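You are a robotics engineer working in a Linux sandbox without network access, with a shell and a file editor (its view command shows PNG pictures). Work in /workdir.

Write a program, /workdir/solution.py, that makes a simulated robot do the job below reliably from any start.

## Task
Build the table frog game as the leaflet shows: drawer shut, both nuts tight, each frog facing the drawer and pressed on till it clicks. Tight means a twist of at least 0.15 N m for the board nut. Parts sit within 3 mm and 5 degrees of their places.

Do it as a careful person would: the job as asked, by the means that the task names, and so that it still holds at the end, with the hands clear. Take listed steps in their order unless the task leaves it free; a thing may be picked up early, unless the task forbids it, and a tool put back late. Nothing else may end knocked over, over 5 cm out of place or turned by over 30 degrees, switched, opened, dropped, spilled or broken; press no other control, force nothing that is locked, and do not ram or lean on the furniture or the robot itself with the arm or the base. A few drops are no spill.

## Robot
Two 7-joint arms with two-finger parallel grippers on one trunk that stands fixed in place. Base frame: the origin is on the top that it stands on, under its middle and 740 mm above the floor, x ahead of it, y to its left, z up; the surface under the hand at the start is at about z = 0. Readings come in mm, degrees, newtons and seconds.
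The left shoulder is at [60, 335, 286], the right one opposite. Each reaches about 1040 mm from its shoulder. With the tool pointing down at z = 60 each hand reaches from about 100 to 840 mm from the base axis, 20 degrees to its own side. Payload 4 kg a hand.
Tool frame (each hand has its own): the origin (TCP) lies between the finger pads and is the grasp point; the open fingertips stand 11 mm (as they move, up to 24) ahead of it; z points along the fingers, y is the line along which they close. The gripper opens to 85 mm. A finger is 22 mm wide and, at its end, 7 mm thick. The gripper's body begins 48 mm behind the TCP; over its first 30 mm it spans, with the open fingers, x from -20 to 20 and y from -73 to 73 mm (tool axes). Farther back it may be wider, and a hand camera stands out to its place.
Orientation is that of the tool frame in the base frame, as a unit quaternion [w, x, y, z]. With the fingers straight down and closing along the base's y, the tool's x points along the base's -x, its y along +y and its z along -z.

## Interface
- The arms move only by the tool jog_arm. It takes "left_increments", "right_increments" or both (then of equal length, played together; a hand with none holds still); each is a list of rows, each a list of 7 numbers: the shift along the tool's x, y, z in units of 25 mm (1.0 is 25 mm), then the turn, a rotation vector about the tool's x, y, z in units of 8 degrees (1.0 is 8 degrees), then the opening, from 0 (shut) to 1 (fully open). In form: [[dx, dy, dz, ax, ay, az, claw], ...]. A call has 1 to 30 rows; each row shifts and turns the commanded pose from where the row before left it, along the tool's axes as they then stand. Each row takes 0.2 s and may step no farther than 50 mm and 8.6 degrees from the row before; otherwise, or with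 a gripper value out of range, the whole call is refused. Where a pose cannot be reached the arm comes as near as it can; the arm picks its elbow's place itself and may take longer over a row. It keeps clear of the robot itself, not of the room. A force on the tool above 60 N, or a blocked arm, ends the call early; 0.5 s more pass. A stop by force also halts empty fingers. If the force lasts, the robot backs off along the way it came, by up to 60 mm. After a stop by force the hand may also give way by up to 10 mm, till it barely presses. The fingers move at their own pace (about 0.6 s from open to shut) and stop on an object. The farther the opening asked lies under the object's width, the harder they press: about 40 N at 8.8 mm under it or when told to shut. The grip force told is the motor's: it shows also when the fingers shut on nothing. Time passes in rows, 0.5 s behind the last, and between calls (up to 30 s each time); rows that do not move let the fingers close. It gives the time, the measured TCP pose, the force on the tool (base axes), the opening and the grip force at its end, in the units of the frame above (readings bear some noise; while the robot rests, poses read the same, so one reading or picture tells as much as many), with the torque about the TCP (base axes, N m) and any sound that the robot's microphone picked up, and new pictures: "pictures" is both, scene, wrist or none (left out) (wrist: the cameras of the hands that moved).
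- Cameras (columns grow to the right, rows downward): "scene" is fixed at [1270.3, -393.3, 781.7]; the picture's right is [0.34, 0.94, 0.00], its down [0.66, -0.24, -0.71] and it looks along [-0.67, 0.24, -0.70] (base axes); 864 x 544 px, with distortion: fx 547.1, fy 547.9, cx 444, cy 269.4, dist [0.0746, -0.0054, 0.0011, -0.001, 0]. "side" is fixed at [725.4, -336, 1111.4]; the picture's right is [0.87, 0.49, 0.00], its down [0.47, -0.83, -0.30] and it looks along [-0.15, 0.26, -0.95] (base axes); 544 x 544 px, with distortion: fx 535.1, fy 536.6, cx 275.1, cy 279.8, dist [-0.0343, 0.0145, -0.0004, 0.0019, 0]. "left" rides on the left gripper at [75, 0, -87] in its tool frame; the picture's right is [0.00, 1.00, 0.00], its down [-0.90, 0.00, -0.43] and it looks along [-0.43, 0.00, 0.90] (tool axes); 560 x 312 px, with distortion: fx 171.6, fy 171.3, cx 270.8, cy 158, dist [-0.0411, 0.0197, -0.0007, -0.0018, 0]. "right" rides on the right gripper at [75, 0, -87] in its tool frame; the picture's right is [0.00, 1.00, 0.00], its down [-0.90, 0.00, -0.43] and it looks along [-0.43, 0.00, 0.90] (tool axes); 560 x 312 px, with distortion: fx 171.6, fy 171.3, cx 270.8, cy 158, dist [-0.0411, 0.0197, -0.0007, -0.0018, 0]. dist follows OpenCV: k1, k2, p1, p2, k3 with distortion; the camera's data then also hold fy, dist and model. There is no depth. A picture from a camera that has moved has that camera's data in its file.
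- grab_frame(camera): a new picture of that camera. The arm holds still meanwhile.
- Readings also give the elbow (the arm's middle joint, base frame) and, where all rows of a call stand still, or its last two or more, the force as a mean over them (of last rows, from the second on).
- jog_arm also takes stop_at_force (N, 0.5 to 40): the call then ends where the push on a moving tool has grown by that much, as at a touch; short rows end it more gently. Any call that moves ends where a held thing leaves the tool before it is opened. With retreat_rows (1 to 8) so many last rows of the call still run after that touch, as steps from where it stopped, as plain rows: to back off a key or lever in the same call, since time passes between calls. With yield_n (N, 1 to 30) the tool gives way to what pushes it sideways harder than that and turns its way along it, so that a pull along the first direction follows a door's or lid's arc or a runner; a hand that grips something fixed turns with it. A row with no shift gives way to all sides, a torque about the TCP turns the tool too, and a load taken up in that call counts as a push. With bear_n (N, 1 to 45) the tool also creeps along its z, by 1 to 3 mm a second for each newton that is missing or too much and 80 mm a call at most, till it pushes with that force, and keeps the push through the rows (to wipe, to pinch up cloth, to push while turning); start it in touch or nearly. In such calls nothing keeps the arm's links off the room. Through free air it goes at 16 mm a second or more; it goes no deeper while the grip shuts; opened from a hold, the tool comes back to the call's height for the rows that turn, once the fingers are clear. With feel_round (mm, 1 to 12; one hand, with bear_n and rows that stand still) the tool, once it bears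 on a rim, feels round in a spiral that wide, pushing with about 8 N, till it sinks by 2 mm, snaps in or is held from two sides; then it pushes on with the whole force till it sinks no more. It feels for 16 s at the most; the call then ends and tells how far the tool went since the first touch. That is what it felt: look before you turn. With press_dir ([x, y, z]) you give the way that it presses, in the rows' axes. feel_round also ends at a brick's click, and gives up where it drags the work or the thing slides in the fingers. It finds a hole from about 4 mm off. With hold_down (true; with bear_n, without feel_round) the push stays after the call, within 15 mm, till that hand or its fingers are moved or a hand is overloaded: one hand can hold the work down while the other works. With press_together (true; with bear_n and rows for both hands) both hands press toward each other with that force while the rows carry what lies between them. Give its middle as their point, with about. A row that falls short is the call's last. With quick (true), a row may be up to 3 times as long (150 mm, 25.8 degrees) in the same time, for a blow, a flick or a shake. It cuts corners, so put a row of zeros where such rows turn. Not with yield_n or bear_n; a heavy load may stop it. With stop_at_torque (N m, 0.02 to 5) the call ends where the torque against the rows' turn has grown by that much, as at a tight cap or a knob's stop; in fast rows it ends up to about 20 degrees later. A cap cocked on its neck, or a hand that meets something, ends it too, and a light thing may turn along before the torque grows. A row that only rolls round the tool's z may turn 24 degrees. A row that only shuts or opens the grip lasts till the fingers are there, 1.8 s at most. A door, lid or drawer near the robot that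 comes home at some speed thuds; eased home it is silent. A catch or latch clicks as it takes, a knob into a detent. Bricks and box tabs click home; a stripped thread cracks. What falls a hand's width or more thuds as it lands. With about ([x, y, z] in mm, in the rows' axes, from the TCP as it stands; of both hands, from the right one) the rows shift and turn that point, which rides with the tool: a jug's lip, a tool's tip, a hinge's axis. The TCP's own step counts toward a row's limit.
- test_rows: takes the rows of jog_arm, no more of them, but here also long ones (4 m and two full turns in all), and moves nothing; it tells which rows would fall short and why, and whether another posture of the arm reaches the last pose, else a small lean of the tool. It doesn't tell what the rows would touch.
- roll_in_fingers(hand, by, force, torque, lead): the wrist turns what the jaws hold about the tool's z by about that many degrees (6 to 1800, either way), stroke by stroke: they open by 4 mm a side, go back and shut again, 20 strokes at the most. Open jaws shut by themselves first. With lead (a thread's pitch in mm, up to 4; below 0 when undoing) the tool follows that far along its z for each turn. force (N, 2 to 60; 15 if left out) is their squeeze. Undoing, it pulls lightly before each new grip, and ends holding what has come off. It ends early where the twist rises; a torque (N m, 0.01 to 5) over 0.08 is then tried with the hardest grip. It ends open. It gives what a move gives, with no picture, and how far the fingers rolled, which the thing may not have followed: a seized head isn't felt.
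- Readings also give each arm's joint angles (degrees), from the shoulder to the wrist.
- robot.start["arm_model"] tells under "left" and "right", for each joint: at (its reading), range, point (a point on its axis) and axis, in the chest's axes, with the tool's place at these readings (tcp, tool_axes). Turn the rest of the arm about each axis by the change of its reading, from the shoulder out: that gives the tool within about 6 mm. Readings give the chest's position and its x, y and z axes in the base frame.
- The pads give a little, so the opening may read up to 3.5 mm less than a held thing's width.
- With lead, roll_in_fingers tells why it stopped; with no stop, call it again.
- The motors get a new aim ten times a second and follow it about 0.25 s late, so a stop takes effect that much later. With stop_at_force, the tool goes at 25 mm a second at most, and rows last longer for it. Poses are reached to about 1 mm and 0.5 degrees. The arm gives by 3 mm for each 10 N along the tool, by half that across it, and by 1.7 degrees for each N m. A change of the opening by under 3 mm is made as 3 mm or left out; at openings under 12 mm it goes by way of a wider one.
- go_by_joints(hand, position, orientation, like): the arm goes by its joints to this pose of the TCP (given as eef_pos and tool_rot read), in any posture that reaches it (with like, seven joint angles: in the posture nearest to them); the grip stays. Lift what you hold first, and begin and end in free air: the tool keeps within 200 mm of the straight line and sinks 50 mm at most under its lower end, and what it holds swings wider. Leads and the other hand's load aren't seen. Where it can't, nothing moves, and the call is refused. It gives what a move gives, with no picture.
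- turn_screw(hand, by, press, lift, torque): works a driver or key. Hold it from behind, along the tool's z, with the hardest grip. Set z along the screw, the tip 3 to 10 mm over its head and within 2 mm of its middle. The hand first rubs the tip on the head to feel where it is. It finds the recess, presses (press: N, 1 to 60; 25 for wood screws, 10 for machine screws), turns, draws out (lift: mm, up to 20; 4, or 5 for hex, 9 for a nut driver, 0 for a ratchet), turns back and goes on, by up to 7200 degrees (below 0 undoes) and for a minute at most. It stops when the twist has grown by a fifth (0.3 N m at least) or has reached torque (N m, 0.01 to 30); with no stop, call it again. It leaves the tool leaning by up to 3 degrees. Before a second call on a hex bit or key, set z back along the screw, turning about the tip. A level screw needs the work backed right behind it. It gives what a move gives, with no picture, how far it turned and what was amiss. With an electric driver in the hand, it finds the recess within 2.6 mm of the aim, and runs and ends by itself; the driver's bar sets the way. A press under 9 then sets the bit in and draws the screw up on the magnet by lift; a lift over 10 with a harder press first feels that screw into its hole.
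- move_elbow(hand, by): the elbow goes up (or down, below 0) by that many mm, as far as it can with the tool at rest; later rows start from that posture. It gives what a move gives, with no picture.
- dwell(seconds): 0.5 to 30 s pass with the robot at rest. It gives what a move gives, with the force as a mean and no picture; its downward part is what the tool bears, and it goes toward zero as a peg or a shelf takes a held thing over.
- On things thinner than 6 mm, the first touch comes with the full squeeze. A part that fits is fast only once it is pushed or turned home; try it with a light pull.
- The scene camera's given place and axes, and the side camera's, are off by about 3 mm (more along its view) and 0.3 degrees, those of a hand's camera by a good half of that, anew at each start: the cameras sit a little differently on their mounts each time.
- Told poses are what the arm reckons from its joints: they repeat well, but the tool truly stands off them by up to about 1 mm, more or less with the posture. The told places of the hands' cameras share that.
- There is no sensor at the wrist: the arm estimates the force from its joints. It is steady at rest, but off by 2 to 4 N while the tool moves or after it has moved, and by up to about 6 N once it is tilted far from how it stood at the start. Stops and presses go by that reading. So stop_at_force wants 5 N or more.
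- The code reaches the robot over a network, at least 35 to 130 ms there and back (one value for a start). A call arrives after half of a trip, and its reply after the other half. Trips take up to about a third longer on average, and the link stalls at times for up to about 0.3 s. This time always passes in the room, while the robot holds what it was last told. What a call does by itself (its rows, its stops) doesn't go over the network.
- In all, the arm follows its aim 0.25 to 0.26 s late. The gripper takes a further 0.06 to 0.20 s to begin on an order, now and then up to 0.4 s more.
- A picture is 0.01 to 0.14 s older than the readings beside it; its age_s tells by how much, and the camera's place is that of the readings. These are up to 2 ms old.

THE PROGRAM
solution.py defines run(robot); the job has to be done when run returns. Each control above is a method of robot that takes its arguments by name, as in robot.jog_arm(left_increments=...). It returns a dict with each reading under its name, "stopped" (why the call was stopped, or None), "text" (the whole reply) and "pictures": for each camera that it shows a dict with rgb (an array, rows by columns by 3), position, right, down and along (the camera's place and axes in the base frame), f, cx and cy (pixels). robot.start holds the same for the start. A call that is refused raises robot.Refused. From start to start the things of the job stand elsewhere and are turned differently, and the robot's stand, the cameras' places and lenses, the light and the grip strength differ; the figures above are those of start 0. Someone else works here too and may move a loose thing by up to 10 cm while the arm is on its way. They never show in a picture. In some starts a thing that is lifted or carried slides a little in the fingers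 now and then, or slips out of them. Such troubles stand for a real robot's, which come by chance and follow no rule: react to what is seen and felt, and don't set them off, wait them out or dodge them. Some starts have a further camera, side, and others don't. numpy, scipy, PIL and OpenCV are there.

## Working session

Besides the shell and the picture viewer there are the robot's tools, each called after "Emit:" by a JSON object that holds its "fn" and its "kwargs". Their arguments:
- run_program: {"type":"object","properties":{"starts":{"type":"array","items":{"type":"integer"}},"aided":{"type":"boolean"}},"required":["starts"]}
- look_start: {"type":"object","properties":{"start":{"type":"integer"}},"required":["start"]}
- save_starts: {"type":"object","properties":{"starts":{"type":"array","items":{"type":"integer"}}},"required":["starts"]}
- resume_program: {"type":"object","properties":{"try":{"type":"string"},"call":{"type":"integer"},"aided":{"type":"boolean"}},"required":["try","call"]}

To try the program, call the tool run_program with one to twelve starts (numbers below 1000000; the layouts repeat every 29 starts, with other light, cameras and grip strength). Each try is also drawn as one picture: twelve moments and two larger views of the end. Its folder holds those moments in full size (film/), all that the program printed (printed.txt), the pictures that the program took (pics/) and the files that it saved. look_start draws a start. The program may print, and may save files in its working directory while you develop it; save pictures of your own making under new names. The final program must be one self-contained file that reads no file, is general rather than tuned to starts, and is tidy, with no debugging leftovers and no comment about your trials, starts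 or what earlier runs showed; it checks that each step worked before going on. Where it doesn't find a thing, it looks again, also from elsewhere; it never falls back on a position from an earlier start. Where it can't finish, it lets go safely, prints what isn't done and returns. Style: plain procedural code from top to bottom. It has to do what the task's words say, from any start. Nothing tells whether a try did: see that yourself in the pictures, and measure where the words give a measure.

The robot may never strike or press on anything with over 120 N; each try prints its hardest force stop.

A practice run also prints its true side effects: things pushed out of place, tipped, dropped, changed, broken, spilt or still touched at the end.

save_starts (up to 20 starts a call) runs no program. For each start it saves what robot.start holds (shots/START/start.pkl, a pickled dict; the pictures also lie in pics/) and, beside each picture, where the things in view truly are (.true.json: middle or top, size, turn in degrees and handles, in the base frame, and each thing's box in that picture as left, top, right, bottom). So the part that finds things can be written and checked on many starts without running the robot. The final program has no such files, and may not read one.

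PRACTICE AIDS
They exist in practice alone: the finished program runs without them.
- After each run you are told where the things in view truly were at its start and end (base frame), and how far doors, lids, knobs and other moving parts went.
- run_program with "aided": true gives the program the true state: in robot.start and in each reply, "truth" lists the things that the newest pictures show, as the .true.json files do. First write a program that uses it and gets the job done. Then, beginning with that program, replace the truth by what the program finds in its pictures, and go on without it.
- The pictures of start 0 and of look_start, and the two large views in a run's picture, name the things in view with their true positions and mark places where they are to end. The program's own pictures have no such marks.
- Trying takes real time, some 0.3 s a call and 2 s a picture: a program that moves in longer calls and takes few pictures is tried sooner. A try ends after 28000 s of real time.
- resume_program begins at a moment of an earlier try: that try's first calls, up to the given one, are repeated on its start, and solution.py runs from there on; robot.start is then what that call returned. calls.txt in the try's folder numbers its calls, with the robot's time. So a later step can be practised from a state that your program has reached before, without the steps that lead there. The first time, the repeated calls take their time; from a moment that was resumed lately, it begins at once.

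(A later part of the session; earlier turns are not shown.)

```bash
cd /workdir && cat dev/g_see.py dev/h_find.py
```

```text
# ---------------------------------------------------------------- looking

MOUNT = np.array([[0, -0.9023, -0.4311, 75], [1, 0, 0, 0], [0, -0.4311, 0.9023, -87], [0, 0, 0, 1]])


def make_view(camera, picture):
    """A picture with its camera's pose and lens, and the parts of the robot that hide things in it."""
    pose = shift(*picture["position"])
    pose[:3, :3] = Rotation.from_matrix(np.column_stack([picture["right"], picture["down"], picture["along"]])).as_matrix()
    view = {"camera": camera, "rgb": picture["rgb"], "soft": cv2.GaussianBlur(np.float32(picture["rgb"]), (0, 0), 0.6),
            "K": np.array([[picture["f"], 0, picture["cx"]], [0, picture.get("fy", picture["f"]), picture["cy"]], [0, 0, 1]]),
            "dist": np.array(picture.get("dist", np.zeros(5)), float), "pose": pose,
            "screens": POST + [column(hand) for hand in HANDS]}
    if camera in HANDS:
        view["tool"] = pose @ inv(MOUNT)
        view["pose"] = pose @ S["mount"][camera]
        view["screens"] += placed(view["tool"], hand_blocks(opening_of(camera))[:11])
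        S["bias"][camera] = view["tool"][:3, 3] - S["now"][camera + "_eef_pos"]
    view["screens"] += [b for hand in HANDS if hand != camera for b in arm_blocks(hand, joints(hand))]
    return view


def look(camera):
    return make_view(camera, S["robot"].grab_frame(camera=camera)["pictures"][camera])


def aimed(point, distance, yaw, lean=0.0):
    """The tool pose, turned by yaw and leaning toward its camera, from which that looks at a point so far off."""
    R = turn("z", yaw) @ DOWN @ turn("y", lean)
    return shift(*point) @ R @ shift(*-distance * MOUNT[:3, 2] - MOUNT[:3, 3])


def begin(robot):
    S.update(robot=robot, now=robot.start, things={}, failures={}, lost=set(), fast=set(), clicks=0, bother=25, watched=False, ground=TABLE, bias={hand: np.zeros(3) for hand in HANDS},
             mount={hand: np.eye(4) for hand in HANDS}, claw={hand: 85.0 for hand in HANDS},
             arm={hand: read_arm(robot.start["arm_model"][hand], np.array(robot.start["chest position"])) for hand in HANDS})


def overview(aside=0):
    """Pictures of the whole table from both hands, turned by aside degrees, and from the fixed cameras."""
    views = []
    for hand, side in zip(HANDS, (1, -1)):
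        park(other(hand))
        for x, y, distance, yaw, lean in ((780, 60, 500, -15, 40), (450, 130, 450, 0, 25), (90, 170, 450, 20, 0)):
            if go_to(hand, [aimed((x, y * side, 0), distance + more, 180 + (yaw + aside) * side, lean) for more in (0, 40, 80)]):
                views.append(look(hand))
    park("right")
    return views + [look(camera) for camera in S["robot"].start["pictures"] if camera not in HANDS]


def views_round(point, count, distance, hand=None):
    """Pictures of a point from several sides, taken by this hand or else by a free one that can get there."""
    rings = ((0, 10, 0), (0, -10, 0), (70, 10, 20), (70, -10, 20), (40, 40, 70), (90, 65, 90))  # farther by, lean, cost
    poses = np.array([aimed(point, distance + more, yaw, lean) for more, lean, _ in rings for yaw in range(0, 360, 30)])
    screens = POST + [b for b in thing_blocks(*HANDS) if b[0][2, 3] > 60]
    blind = np.array([hidden(eye, point + np.array([[0, 0, 10.0]]), screens, 20)[0] for eye in (poses @ MOUNT)[:, :3, 3]])
    cost = 60 * blind + np.repeat([extra for _, _, extra in rings], 12)
    hand = hand or min(HANDS, key=lambda h: np.sort(reach(h, poses)[1] + cost)[:8].clip(0, 250).sum() + 2000 * bool(held_by(h)))
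    park(other(hand))
    if not held_by(hand) and S["claw"][hand] < 85 and clearance(tool(hand), hand_blocks(85), thing_blocks())[0] > 3:
        set_claw(hand, 85)
    Q, effort = reach(hand, poses)
    cost, views = cost + effort, []
    while len(views) < count and np.isfinite(cost.min()):
        i = np.argmin(cost + 0.1 * np.abs(Q - joints(hand)).max(1))
        if route(hand, Q[i]) is not None:
            travel(hand, Q[i])
            views.append(look(hand))
            cost += 120 * np.exp(-np.array([gap(poses[i], T)[1] / 70 for T in poses]) ** 2)
        cost[i] = np.inf
    return views


# ---------------------------------------------------------------- finding things by their colours

MIDDLE = np.array([450.0, 0.0, 0.0])  # of what the arms can reach
AWAY = shift(0, 0, -5000)  # the pose of a thing that has not been found


def colours_in(view):
    """Each pixel's colour, judged against the table's grey."""
    if "colours" not in view:
        table = np.mgrid[0:900:12, -350:350:12, 0:1].reshape(3, -1).T.astype(float)
        table = table[in_picture(view, *project(view, table))]
        table = table[~hidden(view["pose"][:3, 3], table, view["screens"] + thing_blocks(), 5)]
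        seen = sample(view["soft"], project(view, table)[0]) if len(table) > 50 else view["soft"].reshape(-1, 3)
        plain = (np.ptp(seen, axis=1) < 0.38 * seen.max(1)) & (seen.max(1) > 30)
        grey = np.median(seen[plain], 0) if plain.any() else 128
        hue, saturation, value = cv2.split(cv2.cvtColor(np.float32(view["soft"] / grey), cv2.COLOR_RGB2HSV))
        by_hue = np.array([RED, BROWN, WOOD, BRASS, UNKNOWN, GREEN, UNKNOWN, BLUE, UNKNOWN, RED])
        colours = by_hue[np.digitize(hue, [9.5, 21.5, 31, 60, 95, 180, 195, 265, 335])]
        plain = saturation < np.where(colours >= GREEN, 0.17, 0.24)
        colours[plain] = np.where(value > 1.3, WHITE, GREY)[plain]
        colours[value < np.where(plain, 0.3, 0.14)] = UNKNOWN
        view["colours"] = colours
    return view["colours"]


def colours_at(view, points, screens, only=np.arange(9) > 0):
    """The colours seen toward these points; unknown where something known stands before them."""
    pixels, depth = project(view, points)
    inside = in_picture(view, pixels, depth)
    colours = np.zeros(len(points), int)
    colours[inside] = colours_in(view)[tuple(np.round(pixels[inside]).astype(int).T[::-1])]
    ask = np.flatnonzero(only[colours])
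    colours[ask[hidden(view["pose"][:3, 3], points[ask], view["screens"] + screens, 3)]] = UNKNOWN
    return colours, inside


def level_grid(centre, cell, count):
    """A square of count by count points round the centre, at its height."""
    steps = (np.arange(count) - count // 2) * cell
    return np.stack(np.meshgrid(steps, steps, [0], indexing="ij"), -1).reshape(-1, 3) + centre


def likely_spots(views, skin, main, cell, centre, radius, screens, count):
    """Where, within the radius round the centre, the pictures agree in showing the skin's main colour amid grey."""
    cell = max(1.5 * cell, radius / 130)
    size = 2 * int(radius / cell) + 1
    grid = level_grid([*centre[:2], np.median(skin[skin[:, 3] == main, 2])], cell, size)
    colours, inside = map(np.array, zip(*(colours_at(view, grid, screens, EVIDENCE[main] > 0.5) for view in views)))
    votes, grey = ((seen.sum(0) / (inside.sum(0) + 0.3 * len(views))).reshape(size, size) ** 2
                   for seen in (EVIDENCE[main][colours] > 0.5, colours == GREY))
    width = skin[:, :2].std(0).mean() / cell
    votes = ndimage.gaussian_filter(votes, width) - ndimage.gaussian_filter(votes, 2.5 * width)
    votes *= 0.02 + ndimage.gaussian_filter(grey, 2.5 * width)
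    peaks = np.flatnonzero((votes == ndimage.maximum_filter(votes, int(3 * width) + 2)) & (votes > 1e-4))
    return grid[peaks[np.argsort(-votes.ravel()[peaks])[:count]]]


def best_views(views, spot, cell, screens):
    """The few views that show the spot largest, most from above and least hidden."""
    near = level_grid(spot, 4 * cell, 5)
    worth = [np.mean(colours_at(view, near, screens)[0] != UNKNOWN) ** 2 * view["K"][0, 0] ** 0.7
             * (view["pose"][2, 3] - spot[2]) / np.sum((view["pose"][:3, 3] - spot) ** 2) for view in views]
    return [views[i] for i in np.argsort(worth)[::-1][:3] if worth[i] >= 0.4 * max(worth)]


def match(view, skin, cell, spot, yaws, screens):
    """How well the view shows the skin, for each turn and each shift on a grid round the spot: 1 at best."""
    size = 64
    eye = view["pose"][:3, 3] - spot
    seen = colours_at(view, level_grid(spot, cell, size), screens)[0].reshape(size, size)
    scale = eye[2] / np.maximum(eye[2] - (skin[:, 2] - spot[2]), 20)
    turned = np.exp(1j * np.radians(yaws))[:, None] * (skin[:, 0] + 1j * skin[:, 1])
    cast = (complex(*eye[:2]) * (1 - scale) + turned * scale) / cell
    rows, columns = (np.clip(np.round(c).astype(int) + size // 2, 0, size - 1) for c in (cast.real, cast.imag))
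    drawn = np.zeros((len(yaws), size, size), np.uint8)
    drawn[np.arange(len(yaws))[:, None], rows, columns] = skin[:, 3]
    own = np.unique(drawn)[1:]
    around = ndimage.maximum_filter(drawn > 0, (1, 5, 5)) & (drawn == 0)
    pairs = [(drawn == c, EVIDENCE[c][seen]) for c in own] + [(around, -0.5 * (seen > GREY) - 0.5 * (EVIDENCE[own].max(0)[seen] > 0.5))]
    total = sum(np.conj(fft.rfft2(np.float32(a))) * fft.rfft2(np.float32(b)) for a, b in pairs)
    return fft.fftshift(fft.irfft2(total), (1, 2))[:, 20:45, 20:45] / (drawn > 0).sum((1, 2))[:, None, None]


def shape_of(name):
    """The model of a thing together with all that it bears."""
    parts = [(inv(pose_of(name)) @ pose_of(n), kind_of(n)) for n in S["things"] if rides(n, name)]
    return {**kind_of(name), "blocks": blocks_on(name), "skin": np.concatenate([moved_skin(T, p["skin"]) for T, p in parts]),
            "outline": np.concatenate([moved_outline(T, p["outline"]) for T, p in parts])}


def on_table(part, T):
    """The nearest pose in which the part rests on the table."""
    rest = max(part["rests"], key=lambda rest: rest[2, :3] @ T[2, :3])
    frame = T @ inv(rest)
    return flat(*frame[:2, 3], yaw_of(frame)) @ rest


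def settled(part, T):
    """The pose in which the part rests on the table if T is near one, else T itself."""
    far, angle = gap(T @ shift(*part["middle"]), on_table(part, T) @ shift(*part["middle"]))
    return on_table(part, T) if far < 4 and angle < (5 if part["cell"] > 3 else 14) else T


def refine(views, part, T, spreads, screens, reaches=(8, 5, 3, 2, 1.5), axes=np.eye(4)):
    """Fits a pose by shifts and turns along these axes; returns it and the share of the outline that is found."""
    middle = shift(*apply(T, part["middle"]) - axes[:3, 3]) @ axes
    rest = inv(middle) @ T
    x, share = fit_outline([(view, part, lambda x: middle @ nudge(x) @ rest, screens) for view in views], spreads, reaches)
    return middle @ nudge(x) @ rest, share


def refine_on_table(views, part, T, screens, reaches=(8, 5, 3, 2, 1.5)):
    T = on_table(part, T)
    rocking = 0.15 if T[2, 2] > 0.9 else 2.5
    return refine(views, part, T, [6, 6, 0.6, rocking, rocking, 6 if part["symmetry"] > 10 else 0.01], screens, reaches)


def best_fit(fit, T, step, enough):
    """Starts a fit from T, then from a step to each side of it, as it may have caught on a neighbouring edge."""
    best = fit(T)
    for aside in np.concatenate([np.diag([step, step, 6]), -np.diag([step, step, 6])]):
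        if best[1] < enough:
            best = max(best, fit(T @ flat(*aside)), key=lambda result: result[1])
    return best


def search(name, views, centre, radius, count):
    """For the likeliest spots round the centre: how well the thing fits there, and in which pose; the best first."""
    part, screens = shape_of(name), thing_blocks(name)
    cell, skin, yaws = part["cell"], part["skin"], np.arange(0, part["symmetry"], 10.0)
    middle = skin[skin[:, 3] == part["colour"], :3].mean(0)
    rests = [shift(*-apply(rest, middle) * [1, 1, 0]) @ rest for rest in part["rests"]]
    results = []
    for spot in likely_spots(views, moved_skin(rests[-1], skin), part["colour"], cell, centre, radius, screens, count) if views else []:
        best, matches, fits = best_views(views, spot, cell, screens), [], []
        for rest in rests:
            lying = moved_skin(rest, skin)
            scores = np.mean([match(view, lying[np.argsort(lying[:, 2])], cell, spot, yaws, screens) for view in best], 0)
            tops = scores.max((1, 2))
            for i in np.flatnonzero((tops >= np.roll(tops, 1)) & (tops >= np.roll(tops, -1))):
                offset = (np.array(np.unravel_index(scores[i].argmax(), scores[i].shape)) - 12) * cell
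                matches.append((float(tops[i]), flat(*spot[:2] + offset, yaws[i]) @ rest))
        matches.sort(key=lambda m: -m[0])
        for score, T in matches[:5]:
            if score > max(0.05, matches[0][0] - 0.2):
                T, share = refine_on_table(best, part, T, screens, (5, 3, 2, 1.5))
                fits.append((0.5 * score + share, T, score))
        for _, T, score in sorted(fits, key=lambda f: -f[0])[:1]:
            T, share = best_fit(lambda T: refine_on_table(best, part, T, screens), T, cell, 0.75 if cell > 3 else 0)
            results.append((0.5 * score + share, T, share))
    return sorted(results, key=lambda f: -f[0])


def novelty(view, name, points):
    """Toward each point: how much the colour seen speaks for a thing, and how far the sight is free (1: to the point).

    A colour that the known thing behind it would show as well counts for nothing."""
    eye, others = view["pose"][:3, 3], [n for n in S["things"] if not rides(n, name)]
    free = np.array([sight(eye, eye + 3 * (points - eye), blocks, 0.5)
                     for blocks in [view["screens"]] + [placed(pose_of(n), kind_of(n)["blocks"]) for n in others]])
    palettes = np.array([np.ones(9)] + [kind_of(n)["palette"] for n in others])
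    seen = colours_at(view, points, [], np.zeros(9, bool))[0]
    explained = (free.min(0) < 1) & (palettes[free.argmin(0), seen] >= 0.4)
    return np.where(kind_of(name)["palette"][seen] == 1, ~explained, -0.7) * (seen != UNKNOWN), 3 * free.min(0)


def cover(sheets, skin, cell, spot, turns, middles):
    """For each pose of the skin about the spot: the worth of all that it covers in the sheets, and that per cell."""
    points = np.float32(skin @ turns.as_matrix().transpose(0, 2, 1) + middles[:, None])
    gain, area = -0.5 * np.sum(points[..., 2] < -1 - spot[2], 1), 1
    for axes, distance, worth, free in sheets:
        local = points @ np.float32(axes)
        depth = 1 + local[..., 2] / distance
        index = np.clip(local[..., :2] / (cell * depth[..., None]) + 32.5, 0, 63).astype(int) @ [64, 1]
        covered = np.zeros((len(points), 64 * 64 + 1), np.float32)
        np.put_along_axis(covered, np.where(depth < free[index] + 0.01, index, -1), 1, 1)
        gain, area = gain + covered[:, :-1] @ worth, area + covered[:, :-1].sum(1)
    return gain, gain / area


def climb(name, views, spot):
    """Poses near the spot that have climbed, by random steps, to cover a thing's colours in all views; the best first."""
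    part, sheets = kind_of(name), []
    skin = RANDOM.permutation(part["skin"][:, :3])[:1200] - part["middle"]
    span = np.linalg.norm(skin, axis=1).max()
    for view in views:
        eye = view["pose"][:3, 3]
        frame = rod(eye, 2 * spot - eye, 0)[0]
        sheets.append((frame[:3, :3], np.linalg.norm(eye - spot), *novelty(view, name, apply(frame, level_grid((0, 0, 0), span / 15, 64)))))
    turns, middles = Rotation.from_quat(RANDOM.normal(size=(600, 4))), RANDOM.normal(0, span / 6, (600, 3))
    gains = np.full(600, -np.inf)
    for step in np.geomspace(0.35, 0.04, 100):
        spin, slide = RANDOM.normal(0, step, (2, len(gains), 3)) * RANDOM.random((2, len(gains), 1))
        tried = Rotation.from_rotvec(spin) * turns, middles + slide * span / 2
        gain = cover(sheets, skin, span / 15, spot, *tried)[0]
        better, gains = (gain > gains)[:, None], np.maximum(gain, gains)
        keep = np.argsort(-gains)[:max(60, int(0.95 * len(gains)))]
        turns = Rotation.from_quat(np.where(better, tried[0].as_quat(), turns.as_quat())[keep])
        middles, gains = np.where(better, tried[1], middles)[keep], gains[keep]
    return [(score, nudge([*middle, *vector]) @ shift(*-part["middle"])) for score, middle, vector
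            in zip(cover(sheets, skin, span / 15, spot, turns, middles)[1], middles + spot, turns.as_rotvec(degrees=True))]


def search_aloft(name, views, centre, radius):
    """Like search, for a thing that may lie at any height and slant, as on top of others."""
    if len(views) < 2:
        return []
    part, screens = shape_of(name), thing_blocks(name)
    span = np.linalg.norm(part["skin"][:, :3] - part["middle"], axis=1).max()
    grids = np.array([level_grid([*centre[:2], z], radius / 32, 64) for z in np.arange(3, 140, radius / 32)])
    votes = np.array([sum(worth * (free > 1) for worth, free in (novelty(view, name, grid) for view in views)) for grid in grids])
    votes = ndimage.gaussian_filter(np.maximum(votes - 1, 0).reshape(-1, 64, 64), 8 * span / radius, mode="constant").ravel()
    spots, results, least = grids.reshape(-1, 3), [], 0.2 * votes.max()

    def fit(score, T):
        T, share = refine(views, part, T, [4, 4, 4, 6, 6, 6], screens, (5, 3, 2, 1.5))
        borne = -8 < clearance(T, part["blocks"], screens + [TABLE])[0] < 6
        return (0.5 * score + share) * borne, T, share, score

    while votes.max() > least and len(results) < 3:
        spot, starts = spots[votes.argmax()], []
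        votes[np.linalg.norm(spots - spot, axis=1) < 1.5 * span] = 0
        for score, T in climb(name, views, spot):
            if len(starts) < 12 and all(far > span / 8 or angle > 15 for far, angle in (
                    gap(T @ flip, start) for _, start in starts for flip in part["flips"])):
                starts.append((score, T))
        fits = sorted((fit(*start) for start in starts), key=lambda f: -f[0])
        if part["round"]:
            fits += [fit(score, T @ turn("z", spun)) for _, T, _, score in fits[:2] for spun in range(30, 360, 30)]
        for _ in range(16):
            _, T, _, score = max(fits, key=lambda f: f[0])
            fits.append(fit(score, T @ shift(*part["middle"]) @ nudge(RANDOM.normal(0, 2.5, 6)) @ shift(*-part["middle"])))
        merit, T, share, _ = max(fits, key=lambda f: f[0])
        results.append((merit, max((T @ flip for flip in part["flips"]), key=lambda T: T[2, 2]), share))
    return sorted(results, key=lambda f: -f[0])


def facing(views, name, T):
    """The backboard has the same shape in four poses: takes the one that its paint shows, if it shows another."""
    part, screens = kind_of(name), thing_blocks(name)

    def shown(T):
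        scores = [0]
        for view in views:
            side = unit(apply(inv(T), view["pose"][:3, 3]) - part["middle"])[1]
            face = part["skin"][part["skin"][:, 1] * np.sign(side) > 3]
            seen = colours_at(view, apply(T, face[:, :3]), screens)[0]
            scores.append(EVIDENCE[face[:, 3].astype(int), seen].mean() * (abs(side) > 0.3))
        return sum(scores)

    return max((T @ flip for flip in part["flips"]), key=lambda U: shown(U) + 0.1 * np.allclose(U, T)) if name == "backboard" else T


def find_in(views, name, centre, radius):
    """Looks for a thing in these pictures and, once the hands may go low, makes sure of it from close by."""
    part = kind_of(name)
    put(name, AWAY)
    for merit, T, share in search(name, views, centre, radius, 6)[:4]:
        DBG('  far', name, '%.2f %.2f' % (merit, share), P(T))
        if S["ground"] is TABLE:
            middle, distance = apply(T, part["middle"]), 180 + 10 * part["cell"]
            close = [view for view in views if np.linalg.norm(apply(view["pose"], (0, 0, distance)) - middle) < 80]
            if len(close) < 2:
                put(name, T)
                close = views_round(middle, 2, distance)
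                views += close
                put(name, AWAY)
            merit, T, share = (search(name, close, middle, 110, 3) + [(0, T, 0)])[0]
            DBG('  near', name, '%.2f %.2f' % (merit, share), P(T))
        if merit > (0.82 if S["ground"] is TABLE else 0.58):
            put(name, facing(views, name, T))
            return True
    return False


def find_near(name, centre):
    """Looks closely for a thing round this spot, on the table and on top of other things."""
    def best(views, centre, radius):
        found = [(merit + 0.08, T, share) for merit, T, share in search(name, views, centre, radius, 3)]
        found = sorted(found + search_aloft(name, views, centre, radius), key=lambda f: -f[0])
        DBG('  best', name, [('%.2f %.2f' % (m, s), P(T)) for m, T, s in found[:3]], ERR(name, found[0][1]) if found else '')
        return found

    part = kind_of(name)
    put(name, AWAY)
    wide = views_round(np.array([*centre[:2], 40]), 3, 290)
    for merit, T, _ in best(wide, centre, 170)[:2]:
        if merit > 0.55:
            middle = apply(T, part["middle"])
            put(name, T)
            close = views_round(middle, 3, 160 + 14 * part["cell"])
            put(name, AWAY)
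            for merit, T, _ in best(close, middle, 50 + 12 * part["cell"])[:1]:
                if merit > 0.92:
                    put(name, facing(wide + close, name, T))
                    return True
    return False


def find_leaflet(views):
    """Puts the leaflet where its print is seen best, and tells whether its outline lies there too."""
    part, size = KINDS["leaflet"], 128
    cell, skin = part["cell"], part["skin"]
    seen = {z: np.array([colours_at(view, level_grid(MIDDLE + z * UP, cell, size), [])[0] for view in views]) for z in set(skin[:, 2])}
    layers = [(EVIDENCE[int(c)][seen[z]].sum(0) / (np.sum(seen[z] > 0, 0) + 1.5)).reshape(size, size) for z, c in skin[:, 2:]]
    yaws = np.arange(0, 360, 4)
    steps = [np.round(apply(turn("z", yaw), skin[:, :3])[:, :2] / cell).astype(int) for yaw in yaws]
    scores = np.array([sum(np.roll(layer, -step, (0, 1)) for layer, step in zip(layers, row)) for row in steps])
    i, *place = np.unravel_index(scores.argmax(), scores.shape)
    T, share = refine_on_table(views, part, flat(*MIDDLE[:2] + (np.array(place) - size // 2) * cell, yaws[i]), [], (12, 8, 5, 3, 2))
    DBG('  leaflet %.1f %.2f' % (scores.max(), share), P(T))
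    put("leaflet", T)
    return share > 0.3


def find(name, views):
    """Looks for a thing all over the table: in these pictures first, then in new ones from elsewhere."""
    for aside in (0, 50, -50, 100):
        if aside or not views:
            views[:] = overview(aside)
        if find_leaflet(views) if name == "leaflet" else find_in(views, name, MIDDLE, 750):
            return
    raise Stuck(f"the {name} isn't to be seen")


def find_again(name):
    """Looks for a thing that isn't where it was: round its last place, on the things that could bear it, then everywhere."""
    last = apply(pose_of(name), kind_of(name)["middle"])
    spots = ([last] if is_found(name) else []) + [pose_of(bearer)[:3, 3] for bearer in ("cabinet", "holder") if bearer != name]
    if not find_near(name, spots[0]):
        if not find_in(overview(), name, MIDDLE, 750) and not any(find_near(name, spot) for spot in spots):
            find(name, [])


def calibrate(hand):
    """Finds how a hand's camera sits on its mount, from pictures of the cabinet from four sides."""
    def fit(T):
        shots = [(view, KINDS["cabinet"], lambda x, eye=view["pose"]: eye @ nudge(x[:6]) @ inv(eye) @ T @ flat(*x[6:]),
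                  thing_blocks("cabinet")) for view in views]
        x, share = fit_outline(shots, [2, 2, 3, 0.25, 0.25, 0.25, 8, 8, 3], (10, 6, 4, 3, 2, 1.5))
        return (inv(nudge(x[:6])), T @ flat(*x[6:])), share

    for _ in range(3):
        views = views_round(apply(pose_of("cabinet"), (0, 0, 50)), 4, 230, hand)
        (mount, T), share = best_fit(fit, pose_of("cabinet"), 8, 0.8)
        DBG('  mount', hand, D(mount), P(T), '%.2f' % share)
        if share > 0.65:
            S["mount"][hand] = mount
            put("cabinet", T)
            return
        for _, T, _ in search("cabinet", views[-1:], pose_of("cabinet")[:3, 3], 200, 1):
            put("cabinet", T)
    raise Trouble("the cabinet isn't to be seen clearly")


def known_table():
    """The outline round all things and the arms' feet: the table is sure to reach that far."""
    points = [apply(pose_of(name), kind_of(name)["skin"][:, :3]) for name in S["things"]]
    points += [ring(*column(hand)[0][:3, 3], 50)[:, :3] for hand in HANDS]
    return cv2.convexHull(np.float32(np.concatenate(points)[:, :2]))


def survey():
    """Finds every thing on the table, and how the cameras sit on the hands."""
    for name in ("leaflet", "cabinet", "holder", "drawer", "board", "wheel", "big frog", "small frog 1", "small frog 2", "nut 1", "nut 2"):
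        S["things"][name] = {"kind": name.rstrip(" 12"), "on": None, "pose": AWAY}
    names = list(S["things"])
    for name, y in (("divider 1", -50), ("divider 2", 0), ("backboard", 50)):
        S["things"][name] = {"kind": name.rstrip(" 12"), "on": "holder", "pose": shift(0, y, 10)}
    for hand in HANDS:
        glide(hand, raised(tool(hand), max(0, 340 - tool(hand)[2, 3])), pace=40)
    S["ground"], views = UNSEEN, []
    for name in names[:5]:
        find(name, views)
    S["ground"] = TABLE
    for hand in HANDS[::-1]:
        calibrate(hand)
    for name in names[5:]:
        find(name, views)
    S["table"] = known_table()
    return True
```

```bash
cd /workdir && cat dev/i_handle.py
```

```text
# ---------------------------------------------------------------- choosing a hand and a grip

def options_for(name):
    """Each grip of a thing with each hand; those that went wrong before cost more."""
    return [{**grip, "hand": hand, "key": (name, hand, i), "cost": grip["cost"] + S["failures"].get((name, hand, i), 0)}
            for hand in HANDS for i, grip in enumerate(kind_of(name)["grips"])]


def off_table(poses, option):
    """Whether the hand keeps off the table at each of these tool poses."""
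    blocks = hand_blocks(option["width"])
    return (clearance(poses, blocks[:10], [TABLE]) > 0.5) & (clearance(poses, blocks[10:], [TABLE]) > 8)


def workable(name, options, track, stage):
    """The options with which a thing can be led along a track of its poses, and be let go at the end; the best first.

    Each gets, under the stage's name, the posture to begin in: "take" goes the way backward, "put" forward."""
    found = []
    for hand in HANDS:
        still = thing_blocks(name, *HANDS) + POST + [column(other(hand))]
        mine = [option for option in options if option["hand"] == hand and off_table(track[-1] @ option["pose"], option)[0]]
        poses = [o["pose"] @ o["slant"] if stage == "take" else o["pose"] for o in mine]
        paths = np.array([[T @ pose for T in track] + [backed(track[-1] @ pose, d) for d in (20, 45, 70)] for pose in poses])
        rooms = np.array([clearance(path, hand_blocks(o["gape"]), still + [column(hand)]).min() for o, path in zip(mine, paths)])
        free = np.flatnonzero(rooms > 0.5)
        if len(free):
            Q, costs = postures_for(hand, paths[free] if stage == "take" else paths[free, ::-1], still + [TABLE])
            found += [{**mine[i], stage: q, "cost": mine[i]["cost"] + cost + 3 * max(0, 8 - rooms[i])}
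                      for i, q, cost in zip(free, Q, costs) if np.isfinite(cost)]
    return sorted(found, key=lambda option: option["cost"])


def downward(T):
    return [raised(T, 70), raised(T, 25), T]


def way_out(name):
    """The poses, from the top down, through which a thing is lifted: higher if it lies on other things."""
    T = pose_of(name)
    resting = T if S["things"][name]["on"] else settled(kind_of(name), T)
    return downward(resting)[bool(S["things"][name]["on"]) or resting is not T:]


def off_known_table(spots, inset=0):
    """How far spots are from lying so far inside the part of the table that is known: among the things and the arms' feet."""
    return np.array([max(0, inset - cv2.pointPolygonTest(S["table"], spot.tolist(), True)) for spot in spots])


def table_poses(inset, step, turns):
    spots = level_grid(MIDDLE, step, 1500 // step)[:, :2]
    return np.array([shift(*spot) for spot in spots[off_known_table(spots, inset) == 0]])[:, None] @ [turn("z", yaw) for yaw in turns]


def awkwardness(spots):
    """Grows where an arm has to stretch for a spot, or to fold."""
    far = np.linalg.norm(np.reshape(spots, (-1, 1, 2)) - [S["arm"][hand]["points"][1, :2] for hand in HANDS], axis=2)
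    near = np.minimum(far.min(1) - 330, np.linalg.norm(np.reshape(spots, (-1, 2)), axis=1) - 280)
    return 0.1 * np.maximum(0, far.max(1) - 560) + 0.2 * np.maximum(0, -near)


def free_poses(name, rest, reserved):
    """Poses in which a thing could rest on the table, clear of everything, the roomy and handy ones first."""
    skin = apply(rest, kind_of(name)["skin"][:, :3])
    middle, half = (skin.max(0) + skin.min(0))[:2] / 2, np.ptp(skin, axis=0)[:2] / 2
    frames = table_poses(10 + half.min() / 2, 20, yaw_of(pose_of("cabinet")) + np.arange(0, 360, 45)).reshape(-1, 4, 4)
    still = thing_blocks(name, *HANDS) + POST + [column(hand) for hand in HANDS]
    room = clearance(frames, [block(-half[0], half[0], -half[1], half[1], 0, 150)], still + list(reserved), 80.0)
    cost = awkwardness(frames[:, :2, 3]) - 0.4 * room + 0.01 * np.linalg.norm(frames[:, :2, 3] - pose_of(name)[:2, 3], axis=1)
    cost += RANDOM.uniform(0, 15, len(cost))
    return [frames[i] @ shift(*-middle) @ rest for i in np.argsort(cost) if room[i] > 8]


def plan_stopover(name, taking, wanted, reserved):
    """A grip, and a pose on the table from which one of the wanted grips can be had, or from which it can be stood up."""
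    lying = max(kind_of(name)["rests"], key=lambda rest: rest[2, :3] @ pose_of(name)[2, :3])
    standing = [o for o in options_for(name) if off_table(np.array([o["tipped"], lying]) @ o["pose"], o).all()]
    for rest, later, first in ((np.eye(4), wanted, taking), (lying, standing, [{**o, "tipped": np.eye(4)} for o in taking])):
        first = [{**o, "pose": o["tipped"] @ o["pose"]} for o in first if off_table(rest @ o["tipped"] @ o["pose"], o)[0]][:8]
        plans = []
        for T in free_poses(name, rest, reserved)[:80] if first and later else []:
            putting = workable(name, first, downward(T), "put")
            again = putting and workable(name, later[:10], downward(T)[1:], "take")
            if again:
                best = putting[0]
                plans.append((best["cost"] + again[0]["cost"] + len(plans), {**best, "pose": inv(best["tipped"]) @ best["pose"]}, T @ best["tipped"]))
            if len(plans) == 8:
                break
        if plans:
            return min(plans, key=lambda plan: plan[0])
    return np.inf, None, None


def plan_handover(name, taking, wanted):
    """A grip, and the other hand's grip that takes the thing over from it in the air, each with its posture there."""
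    pairs = [(first, then) for first in taking[:30] for then in wanted if first["hand"] != then["hand"] and np.all(clearance(
        [inv(first["pose"]) @ backed(then["pose"], back) for back in (0, 25, 70)], hand_blocks(then["gape"]), hand_blocks(first["gape"])) > 5)]
    poses = np.array([nudge([*RANDOM.normal([430, 0, 330], [70, 110, 40]), *vector]) @ shift(*-kind_of(name)["middle"])
                      for vector in Rotation.from_quat(RANDOM.normal(size=(500, 4))).as_rotvec(degrees=True)])
    still, plans = thing_blocks(name) + POST + [TABLE], []
    for pair in sorted(pairs, key=lambda pair: pair[0]["cost"] + pair[1]["cost"] + RANDOM.uniform(0, 10))[:8]:
        fit = poses[np.all([(poses @ o["pose"])[:, 2, 2] < 0 for o in pair], 0)][:60]
        fit = fit[np.all([clearance(fit @ o["pose"], hand_blocks(85), still) > 30 for o in pair], 0)]
        if len(fit):
            (A, a), (B, b) = (postures_for(o["hand"], [[backed(T @ o["pose"], back) for back in backs] for T in fit], still)
                              for o, backs in zip(pair, ((70, 35, 0), (0, 35, 70))))
            for i in np.argsort(a + b)[:6]:
                giver, taker = arm_blocks(pair[0]["hand"], A[i]), arm_blocks(pair[1]["hand"], B[i])
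                if min(clearance(np.eye(4), giver[:2], taker, 90.0)[0], clearance(np.eye(4), taker[:2], giver, 90.0)[0]) > 80:
                    plans.append((a[i] + b[i] + pair[0]["cost"] + pair[1]["cost"], {**pair[0], "put": A[i]}, {**pair[1], "take": B[i]}))
    return min(plans + [(np.inf, None, None)], key=lambda plan: plan[0])


# ---------------------------------------------------------------- keeping track of things

def locate(views, name, slack=3.0):
    """Corrects the pose of a thing, after that of what bears it, by pictures; slack is how far off it may be."""
    part, on = shape_of(name), S["things"][name]["on"]
    if on in S["things"]:
        locate(views, on, slack)
    T, screens = pose_of(name), thing_blocks(name)
    starts = [T]
    if on == "holder":
        starts += [T @ shift(along) @ turn("x", lean) for along in (0, -8, 8) for lean in (0, -5, 5, -10, 10)][1:]
    if part["round"]:
        starts += [T @ turn("z", spun) for spun in range(30, 360, 30)]
    if on in S["things"]:
        spreads, axes = np.array([0.6, 0.6, 0.4, 1, 0.4, 0.4]) * slack, T
    elif on or settled(part, T) is T:
        spreads, axes = np.full(6, 0.7 * slack), T
    else:
        rocking = 2.5 if part["round"] and T[2, 2] < 0.9 else 0.2
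        spreads, axes = np.array([slack, slack, 0.3 * slack, rocking, rocking, slack]), np.eye(4)
        starts = [on_table(part, start) for start in starts] if slack > 1 else starts
    spreads[5] = 0.01 if part["symmetry"] <= 10 else 12 if part["round"] and T[2, 2] > 0.9 else spreads[5]
    fit = lambda T: refine(views, part, T, spreads, screens, (4, 3, 2, 1.5), axes)
    fits = [best_fit(fit, starts[0], 4, 0.7)] + [fit(start) for start in starts[1:]]
    if on is None and slack > 1 and max(share for _, share in fits) < 0.72:
        fits += [fit(found) for merit, found, _ in search(name, views, T[:3, 3], 110, 2) if merit > 0.82]
    T, share = fits[np.argmax([share + 0.04 * (i == 0) for i, (_, share) in enumerate(fits)])]
    DBG('  locate', name, '%.2f' % share, D(inv(pose_of(name)) @ T), 'others %.2f' % max([f[1] for f in fits if gap(f[0], T)[1] > 20] + [0]) if part["round"] else '', len(views), ERR(name, T))
    if share < (0.58 if part["round"] else 0.5):
        S["lost"].add(name)
        raise Trouble(f"the {name} isn't where it was")
    T = facing(views, name, T)
    far, angle = gap(pose_of(name), T)
    put(name, T, on)
    if far > 15 or (angle > 15 and part["symmetry"] > 10):
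        raise Trouble(f"the {name} has moved")


def inspect(name):
    """Corrects the pose of a thing by pictures from two sides; tells whether one of them at least shows it there."""
    views = views_round(apply(pose_of(name), kind_of(name)["middle"]), 2, 200 if kind_of(name)["cell"] > 3 else 160)
    for some in [views, views] + [[view] for view in views]:
        lost = set(S["lost"])
        try:
            locate(some, name)
            return True
        except Trouble:
            S["lost"] = lost
    return False


def see_held(views, hand):
    """Corrects, by pictures, how a thing sits in the fingers: it may have slid down or swung between the pads."""
    name = held_by(hand)
    part, grip = kind_of(name), S["things"][name]["grip"]["pose"]
    seat = S["things"][name]["pose"] @ grip
    seat = seat if part["round"] else nudge([seat[0, 3], 0, seat[2, 3], 0, rotvec(seat)[1], 0])
    axes = tool(hand) @ shift(0, 0, fingertip(opening_of(hand)) - 8)
    axes = axes @ turn("y", np.degrees(np.arctan2(-axes[2, 0], -axes[2, 2])))
    spreads = [len(views), 0.5, 4, 0.5 if part["round"] else 1.5, 4, 0.01 if part["symmetry"] <= 10 else 8 if part["round"] else 1.5]
    part = {**part, "middle": apply(inv(pose_of(name)), axes[:3, 3])}
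    fits = [refine(views, part, raised(tool(hand) @ start @ inv(grip), -down), spreads, thing_blocks(name), axes=axes)
            for start in (seat, np.eye(4)) for down in (0, 5, 10)]
    T, share = fits[np.argmax([share + 0.03 * (i == 0) for i, (_, share) in enumerate(fits)])]
    DBG('  held', name, '%.2f' % share, D(inv(tool(hand)) @ T @ grip), len(views), ERR(name, T))
    if share > 0.45:
        put(name, T, hand)


def find_lost():
    """Looks again for each thing that wasn't where it was thought to be; one that was dropped may lie anyhow."""
    for name, thing in S["things"].items():
        if name in S["lost"] and thing["on"] not in HANDS:
            if thing.pop("dropped", False) or not is_found(name) or not inspect(name):
                find_again(name)
                note_place(name)
        S["lost"].discard(name)


# ---------------------------------------------------------------- taking and putting

def let_go(hand):
    """Opens the fingers and draws the hand back; what it held stays on the table unless it is told otherwise."""
    name = held_by(hand)
    put(name, pose_of(name))
    set_claw(hand, S["things"][name]["grip"]["gape"])
    glide(hand, backed(tool(hand), 70), pace=15)


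def come_near(option, name=None):
    """Brings a hand, with its fingers set, to where it begins its way to a grip."""
    if not name or held_by(other(option["hand"])) != name:
        park(other(option["hand"]))
    set_claw(option["hand"], option["gape"])
    travel(option["hand"], option["take"])


def pick(name, option):
    """Takes a thing with this hand and grip, and lifts it."""
    hand = option["hand"]
    S["failures"][option["key"]] = S["failures"].get(option["key"], 0) + 15
    DBG('pick', name, option["key"], '%.0f' % option["cost"], P(pose_of(name)), P(pose_of(name) @ option["pose"]))
    come_near(option, name)
    locate([look(hand)], name)
    grasp = pose_of(name) @ option["pose"] @ option["slant"]
    glide(hand, backed(grasp, 60), backed(grasp, 30), pace=12)
    glide(hand, grasp, pace=5, stop_at_force=10)
    arrived = gap(tool(hand), grasp)[0] < 3
    if arrived:
        glide(hand, blend(grasp, pose_of(name) @ option["pose"], 0.65), pace=2)
        set_claw(hand, 0)
    DBG('  grasp', D(inv(grasp) @ tool(hand)), 'opening', opening_of(hand), 'of', option["width"], S["now"][hand + "_grip_force"])
    if not arrived or abs(opening_of(hand) - option["width"] + 1) > 4.5:
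        set_claw(hand, option["gape"])
        glide(hand, backed(tool(hand), 70), pace=15)
        S["lost"].add(name)
        raise Trouble(f"the fingers didn't get hold of the {name}")
    bearer, gape, lifted = S["things"][name]["on"], S["things"][name].get("grip", option)["gape"], way_out(name)
    x, _, z = (inv(tool(hand)) @ pose_of(name) @ option["pose"])[:3, 3]
    S["things"][name].update(on=hand, pose=shift(x, 0, z) @ inv(option["pose"]), grip=option)
    if bearer in HANDS:
        set_claw(bearer, gape)
        glide(bearer, backed(tool(bearer), 70), pace=12)
    elif not bearer and len(lifted) == 2:
        glide(hand, raised(tool(hand), 25), pace=6)
    elif glide(hand, raised(tool(hand), lifted[0][2, 3] - lifted[-1][2, 3]), pace=4, stop_at_force=9 if bearer else 18):
        let_go(hand)
        put(name, pose_of(name), bearer)
        S["lost"].add(name)
        raise Trouble(f"the {name} is stuck")
    if bearer not in HANDS and len(lifted) == 2:
        glide(hand, backed(tool(hand), 45), pace=12)
    S["failures"][option["key"]] -= 15
    see_held([look(hand)], hand)


def holding(name, T):
    """The tool pose that brings a held thing into this pose."""
    return T @ inv(S["things"][name]["pose"])


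def set_down(hand, T):
    """Lowers the held thing onto the table."""
    name = held_by(hand)
    see_held([look(hand)], hand)
    glide(hand, holding(name, raised(T, 60)), holding(name, raised(T, 20)), pace=12)
    glide(hand, holding(name, raised(T, -2)), pace=4, stop_at_force=7)
    DBG('  set down', name, D(inv(T) @ pose_of(name)), S["now"][hand + "_ft_force"])
    if pose_of(name)[2, 3] - T[2, 3] > 7:
        glide(hand, raised(tool(hand), 60), pace=12)
        raise Trouble(f"something is in the way under the {name}")
    let_go(hand)
    put(name, on_table(kind_of(name), pose_of(name)))
    locate([look(hand)], name)


def carry(name, option):
    """Takes a thing, unless the hand has it already, and brings it to the start of the option's track."""
    if not held_by(option["hand"]):
        pick(name, option)
    park(other(option["hand"]))
    travel(option["hand"], option["put"])


def takings(name, options):
    """Of these options, the ones by which a thing can be taken now; or the one by which it is held."""
    thing = S["things"][name]
    if thing["on"] in HANDS:
        return [{**thing["grip"], "pose": inv(thing["pose"]), "cost": 0}]
    return workable(name, options, way_out(name), "take")


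def finals(name):
    return sorted((option for option in options_for(name) if option["final"]), key=lambda option: option["cost"])


def drag(name):
    """Presses shut fingers on a thing that no grip gets at, and draws it to where there is more room."""
    T, part = pose_of(name), kind_of(name)
    skin, middle = apply(T, part["skin"][:, :3]), apply(T, part["middle"])
    top = max(skin, key=lambda point: point[2] - 2 * np.linalg.norm((point - middle)[:2]))
    still = thing_blocks(name, *HANDS) + POST + [column(hand) for hand in HANDS]
    moves = np.array([turn("z", yaw) @ shift(far) @ turn("z", -yaw) for far in (30, 60, 100) for yaw in range(0, 360, 15)])
    paths = np.array([clearance([raised(shift(*share * move[:3, 3]) @ T, 2) for share in np.linspace(0, 1, 9)], part["blocks"], still) for move in moves])
    room = clearance(moves, [block(*np.stack([skin.min(0) + 5 * UP, skin.max(0) + 100 * UP], 1).ravel())], still, 60.0)
    ends = (middle + moves[:, :3, 3])[:, :2]
    cost = awkwardness(ends) - room + 0.15 * np.linalg.norm(moves[:, :3, 3], axis=1) + RANDOM.uniform(0, 12, len(moves))
    cost += 15 * np.maximum(0, np.minimum(paths[:, 0], 1) - paths.min(1)) + 0.5 * off_known_table(ends)
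    touches = [grip for closing in range(0, 180, 30) for z, leans in ((10, (0,)), (13, (-15, 15, -30, 30, -50, 50)))
               for grip in turned(inv(T), grips(top + z * UP, 0, closing, leans, 0))]
    for move in moves[np.argsort(cost)[:20]]:
        track = [move @ T, shift(*move[:3, 3] / 2) @ T, raised(T, 8)]
        if workable(name, [{**grip, "hand": hand} for hand in HANDS for grip in touches], track, "take"):
            hand, _ = reach_for(name, touches, track)
            glide(hand, raised(tool(hand), -20), pace=3, stop_at_force=6)
            DBG('drag', name, move[:3, 3], P(T), P(tool(hand)), S["now"][hand + "_ft_force"])
            bear(hand, -UP, 7, 2 + int(np.linalg.norm(move[:3, 3]) / 5), move)
            DBG('  dragged', P(tool(hand)), S["now"][hand + "_ft_force"])
            glide(hand, raised(tool(hand), 10), backed(raised(tool(hand), 10), 60), pace=10)
            put(name, move @ T)
            S["things"][name]["dropped"] = True
            S["lost"].add(name)
            raise Trouble(f"the {name} had to be drawn into the open")
    raise Trouble(f"no hand gets at the {name}")


def move_aside(name, wanted, reserved=()):
    """Moves a thing toward where one of the wanted grips gets at it: to a free spot, into the other hand or into the open."""
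    empty_hands(name)
    taking = [option for option in takings(name, options_for(name)) if S["failures"].get(option["key"], 0) < 30 or S["things"][name]["on"] in HANDS]
    _, option, T = plan_stopover(name, taking, wanted, reserved) if name != "backboard" else (0, None, None)
    if option:
        DBG('stopover', name, P(T))
        carry(name, option)
        return set_down(option["hand"], T)
    for later in (wanted, options_for(name)):
        _, option, then = plan_handover(name, taking, later)
        if option:
            DBG('handover', name, option["key"], then["key"])
            carry(name, option)
            see_held([look(option["hand"])], option["hand"])
            return pick(name, then)
    if S["things"][name]["on"] in HANDS:
        raise Trouble(f"there is no way to take the {name} anew")
    return drag(name)


def empty_hands(but=None):
    for hand in HANDS:
        if held_by(hand) not in (None, but):
            move_aside(held_by(hand), finals(held_by(hand)))


def fetch(name, track):
    """Brings a thing to the start of a track, in a grip that can lead it along that; returns the hand."""
    empty_hands(name)
    for _ in range(4):
        ending = workable(name, finals(name), track, "put")
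        direct = workable(name, [option for option in takings(name, ending) if option["final"]], track, "put")
        DBG('fetch', name, len(ending), len(direct), ['%.0f' % o["cost"] for o in direct[:3]])
        if direct:
            carry(name, direct[0])
            return direct[0]["hand"]
        if not ending:
            break
        move_aside(name, ending)
    raise Trouble(f"no grip leads the {name} to its place")


def reach_for(name, ways, track):
    """Brings an empty hand, in the best of these grips, to the last of a thing's poses; returns the hand and the grip."""
    empty_hands()
    options = workable(name, [{**grip, "hand": hand} for hand in HANDS for grip in ways], track, "take")
    if not options:
        raise Trouble(f"no hand gets at the {name}")
    come_near(options[0])
    glide(options[0]["hand"], track[-1] @ options[0]["pose"], pace=10, stop_at_force=12)
    return options[0]["hand"], options[0]["pose"]


def watch(hand):
    """A hand's own camera sees a plate in its fingers edge on: brings the other hand to where it sees the face."""
    T = pose_of(held_by(hand))
    busy = arm_blocks(hand, joints(hand)) + placed(tool(hand), blocks_on(hand))
    poses = [aimed(T[:3, 3] - 20 * UP, distance, yaw_of(T) + face + aside, lean)
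             for aside in (0, -20, 20, -40, 40, -55, 55) for distance, lean in ((270, -30), (330, -25)) for face in (90, 270)]
    S["watched"] = go_to(other(hand), poses, busy + placed(shift(0, 0, -75), busy))
    DBG('  watch', S["watched"], D(inv(T) @ tool(other(hand)) @ MOUNT))


def pictures_of_work(hand, slack):
    """A hand's picture of the cabinet and, if the other hand watches, that one's too, set right by the cabinet."""
    views = [look(hand)]
    if S["watched"]:
        locate(views, "cabinet", slack)
        second, T = look(other(hand)), pose_of("cabinet")
        seen, share = best_fit(lambda T: refine([second], shape_of("cabinet"), T, [2, 2, 2, 0.2, 0.2, 0.3], thing_blocks("cabinet")), T, 3, 0.75)
        DBG('  witness', '%.2f' % share, D(inv(T) @ seen))
        views.append({**second, "pose": T @ inv(seen) @ second["pose"]})
    return views


def look_at_work(hand, base, slack):
    """Corrects, by pictures, the poses of what a hand holds and of the thing that it is to go into."""
    views = pictures_of_work(hand, slack)
    see_held(views, hand)
    locate(views, base, slack)


def aim(hand, base, goal):
    """Brings the held thing into a pose given in another thing's frame, by pictures that show them both."""
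    name = held_by(hand)
    for slack in (3, 1, 1, 1):
        look_at_work(hand, base, slack)
        far, angle = gap(pose_of(name), pose_of(base) @ goal)
        DBG('  aim', D(inv(pose_of(base) @ goal) @ pose_of(name)))
        glide(hand, holding(name, pose_of(base) @ goal), pace=10, stop_at_force=12)
        if far < 2 and angle < 1.5:
            return


def insert(hand, base, goal, depth):
    """Lowers the held thing, by depth, into its goal in the base's frame; where it catches, it feels for the opening.

    A thing that is wedged is left as it is."""
    name = held_by(hand)

    def left():
        return (inv(pose_of(base) @ goal) @ pose_of(name))[2, 3]

    def lower(far):
        stopped = glide(hand, shift(*-pose_of(base)[:3, 2] * far) @ tool(hand), pace=4, stop_at_force=7)
        DBG('  slid', D(inv(pose_of(base) @ goal) @ pose_of(name)), S["now"][hand + "_ft_force"])
        return stopped

    for feel in (2, 3, 4):
        aim(hand, base, raised(goal, depth + 4))
        lower(left() + 1)
        if left() > max(depth - 4, depth / 2):
            bear(hand, -UP, 9, feel_round=feel)
            DBG('  felt', D(inv(pose_of(base) @ goal) @ pose_of(name)), S["now"][hand + "_ft_force"])
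        if 2 < left() < depth - 2:
            lower(left() + 1)
        see_held(pictures_of_work(hand, 1), hand)
        DBG('  inserted', D(inv(pose_of(base) @ goal) @ pose_of(name)), S["now"][hand + "_ft_force"])
        if left() < 2 + 0.06 * depth or (lower(left() - depth - 8) and left() < depth - 2):
            return
    raise Trouble(f"the {name} doesn't go into the {base}")
```

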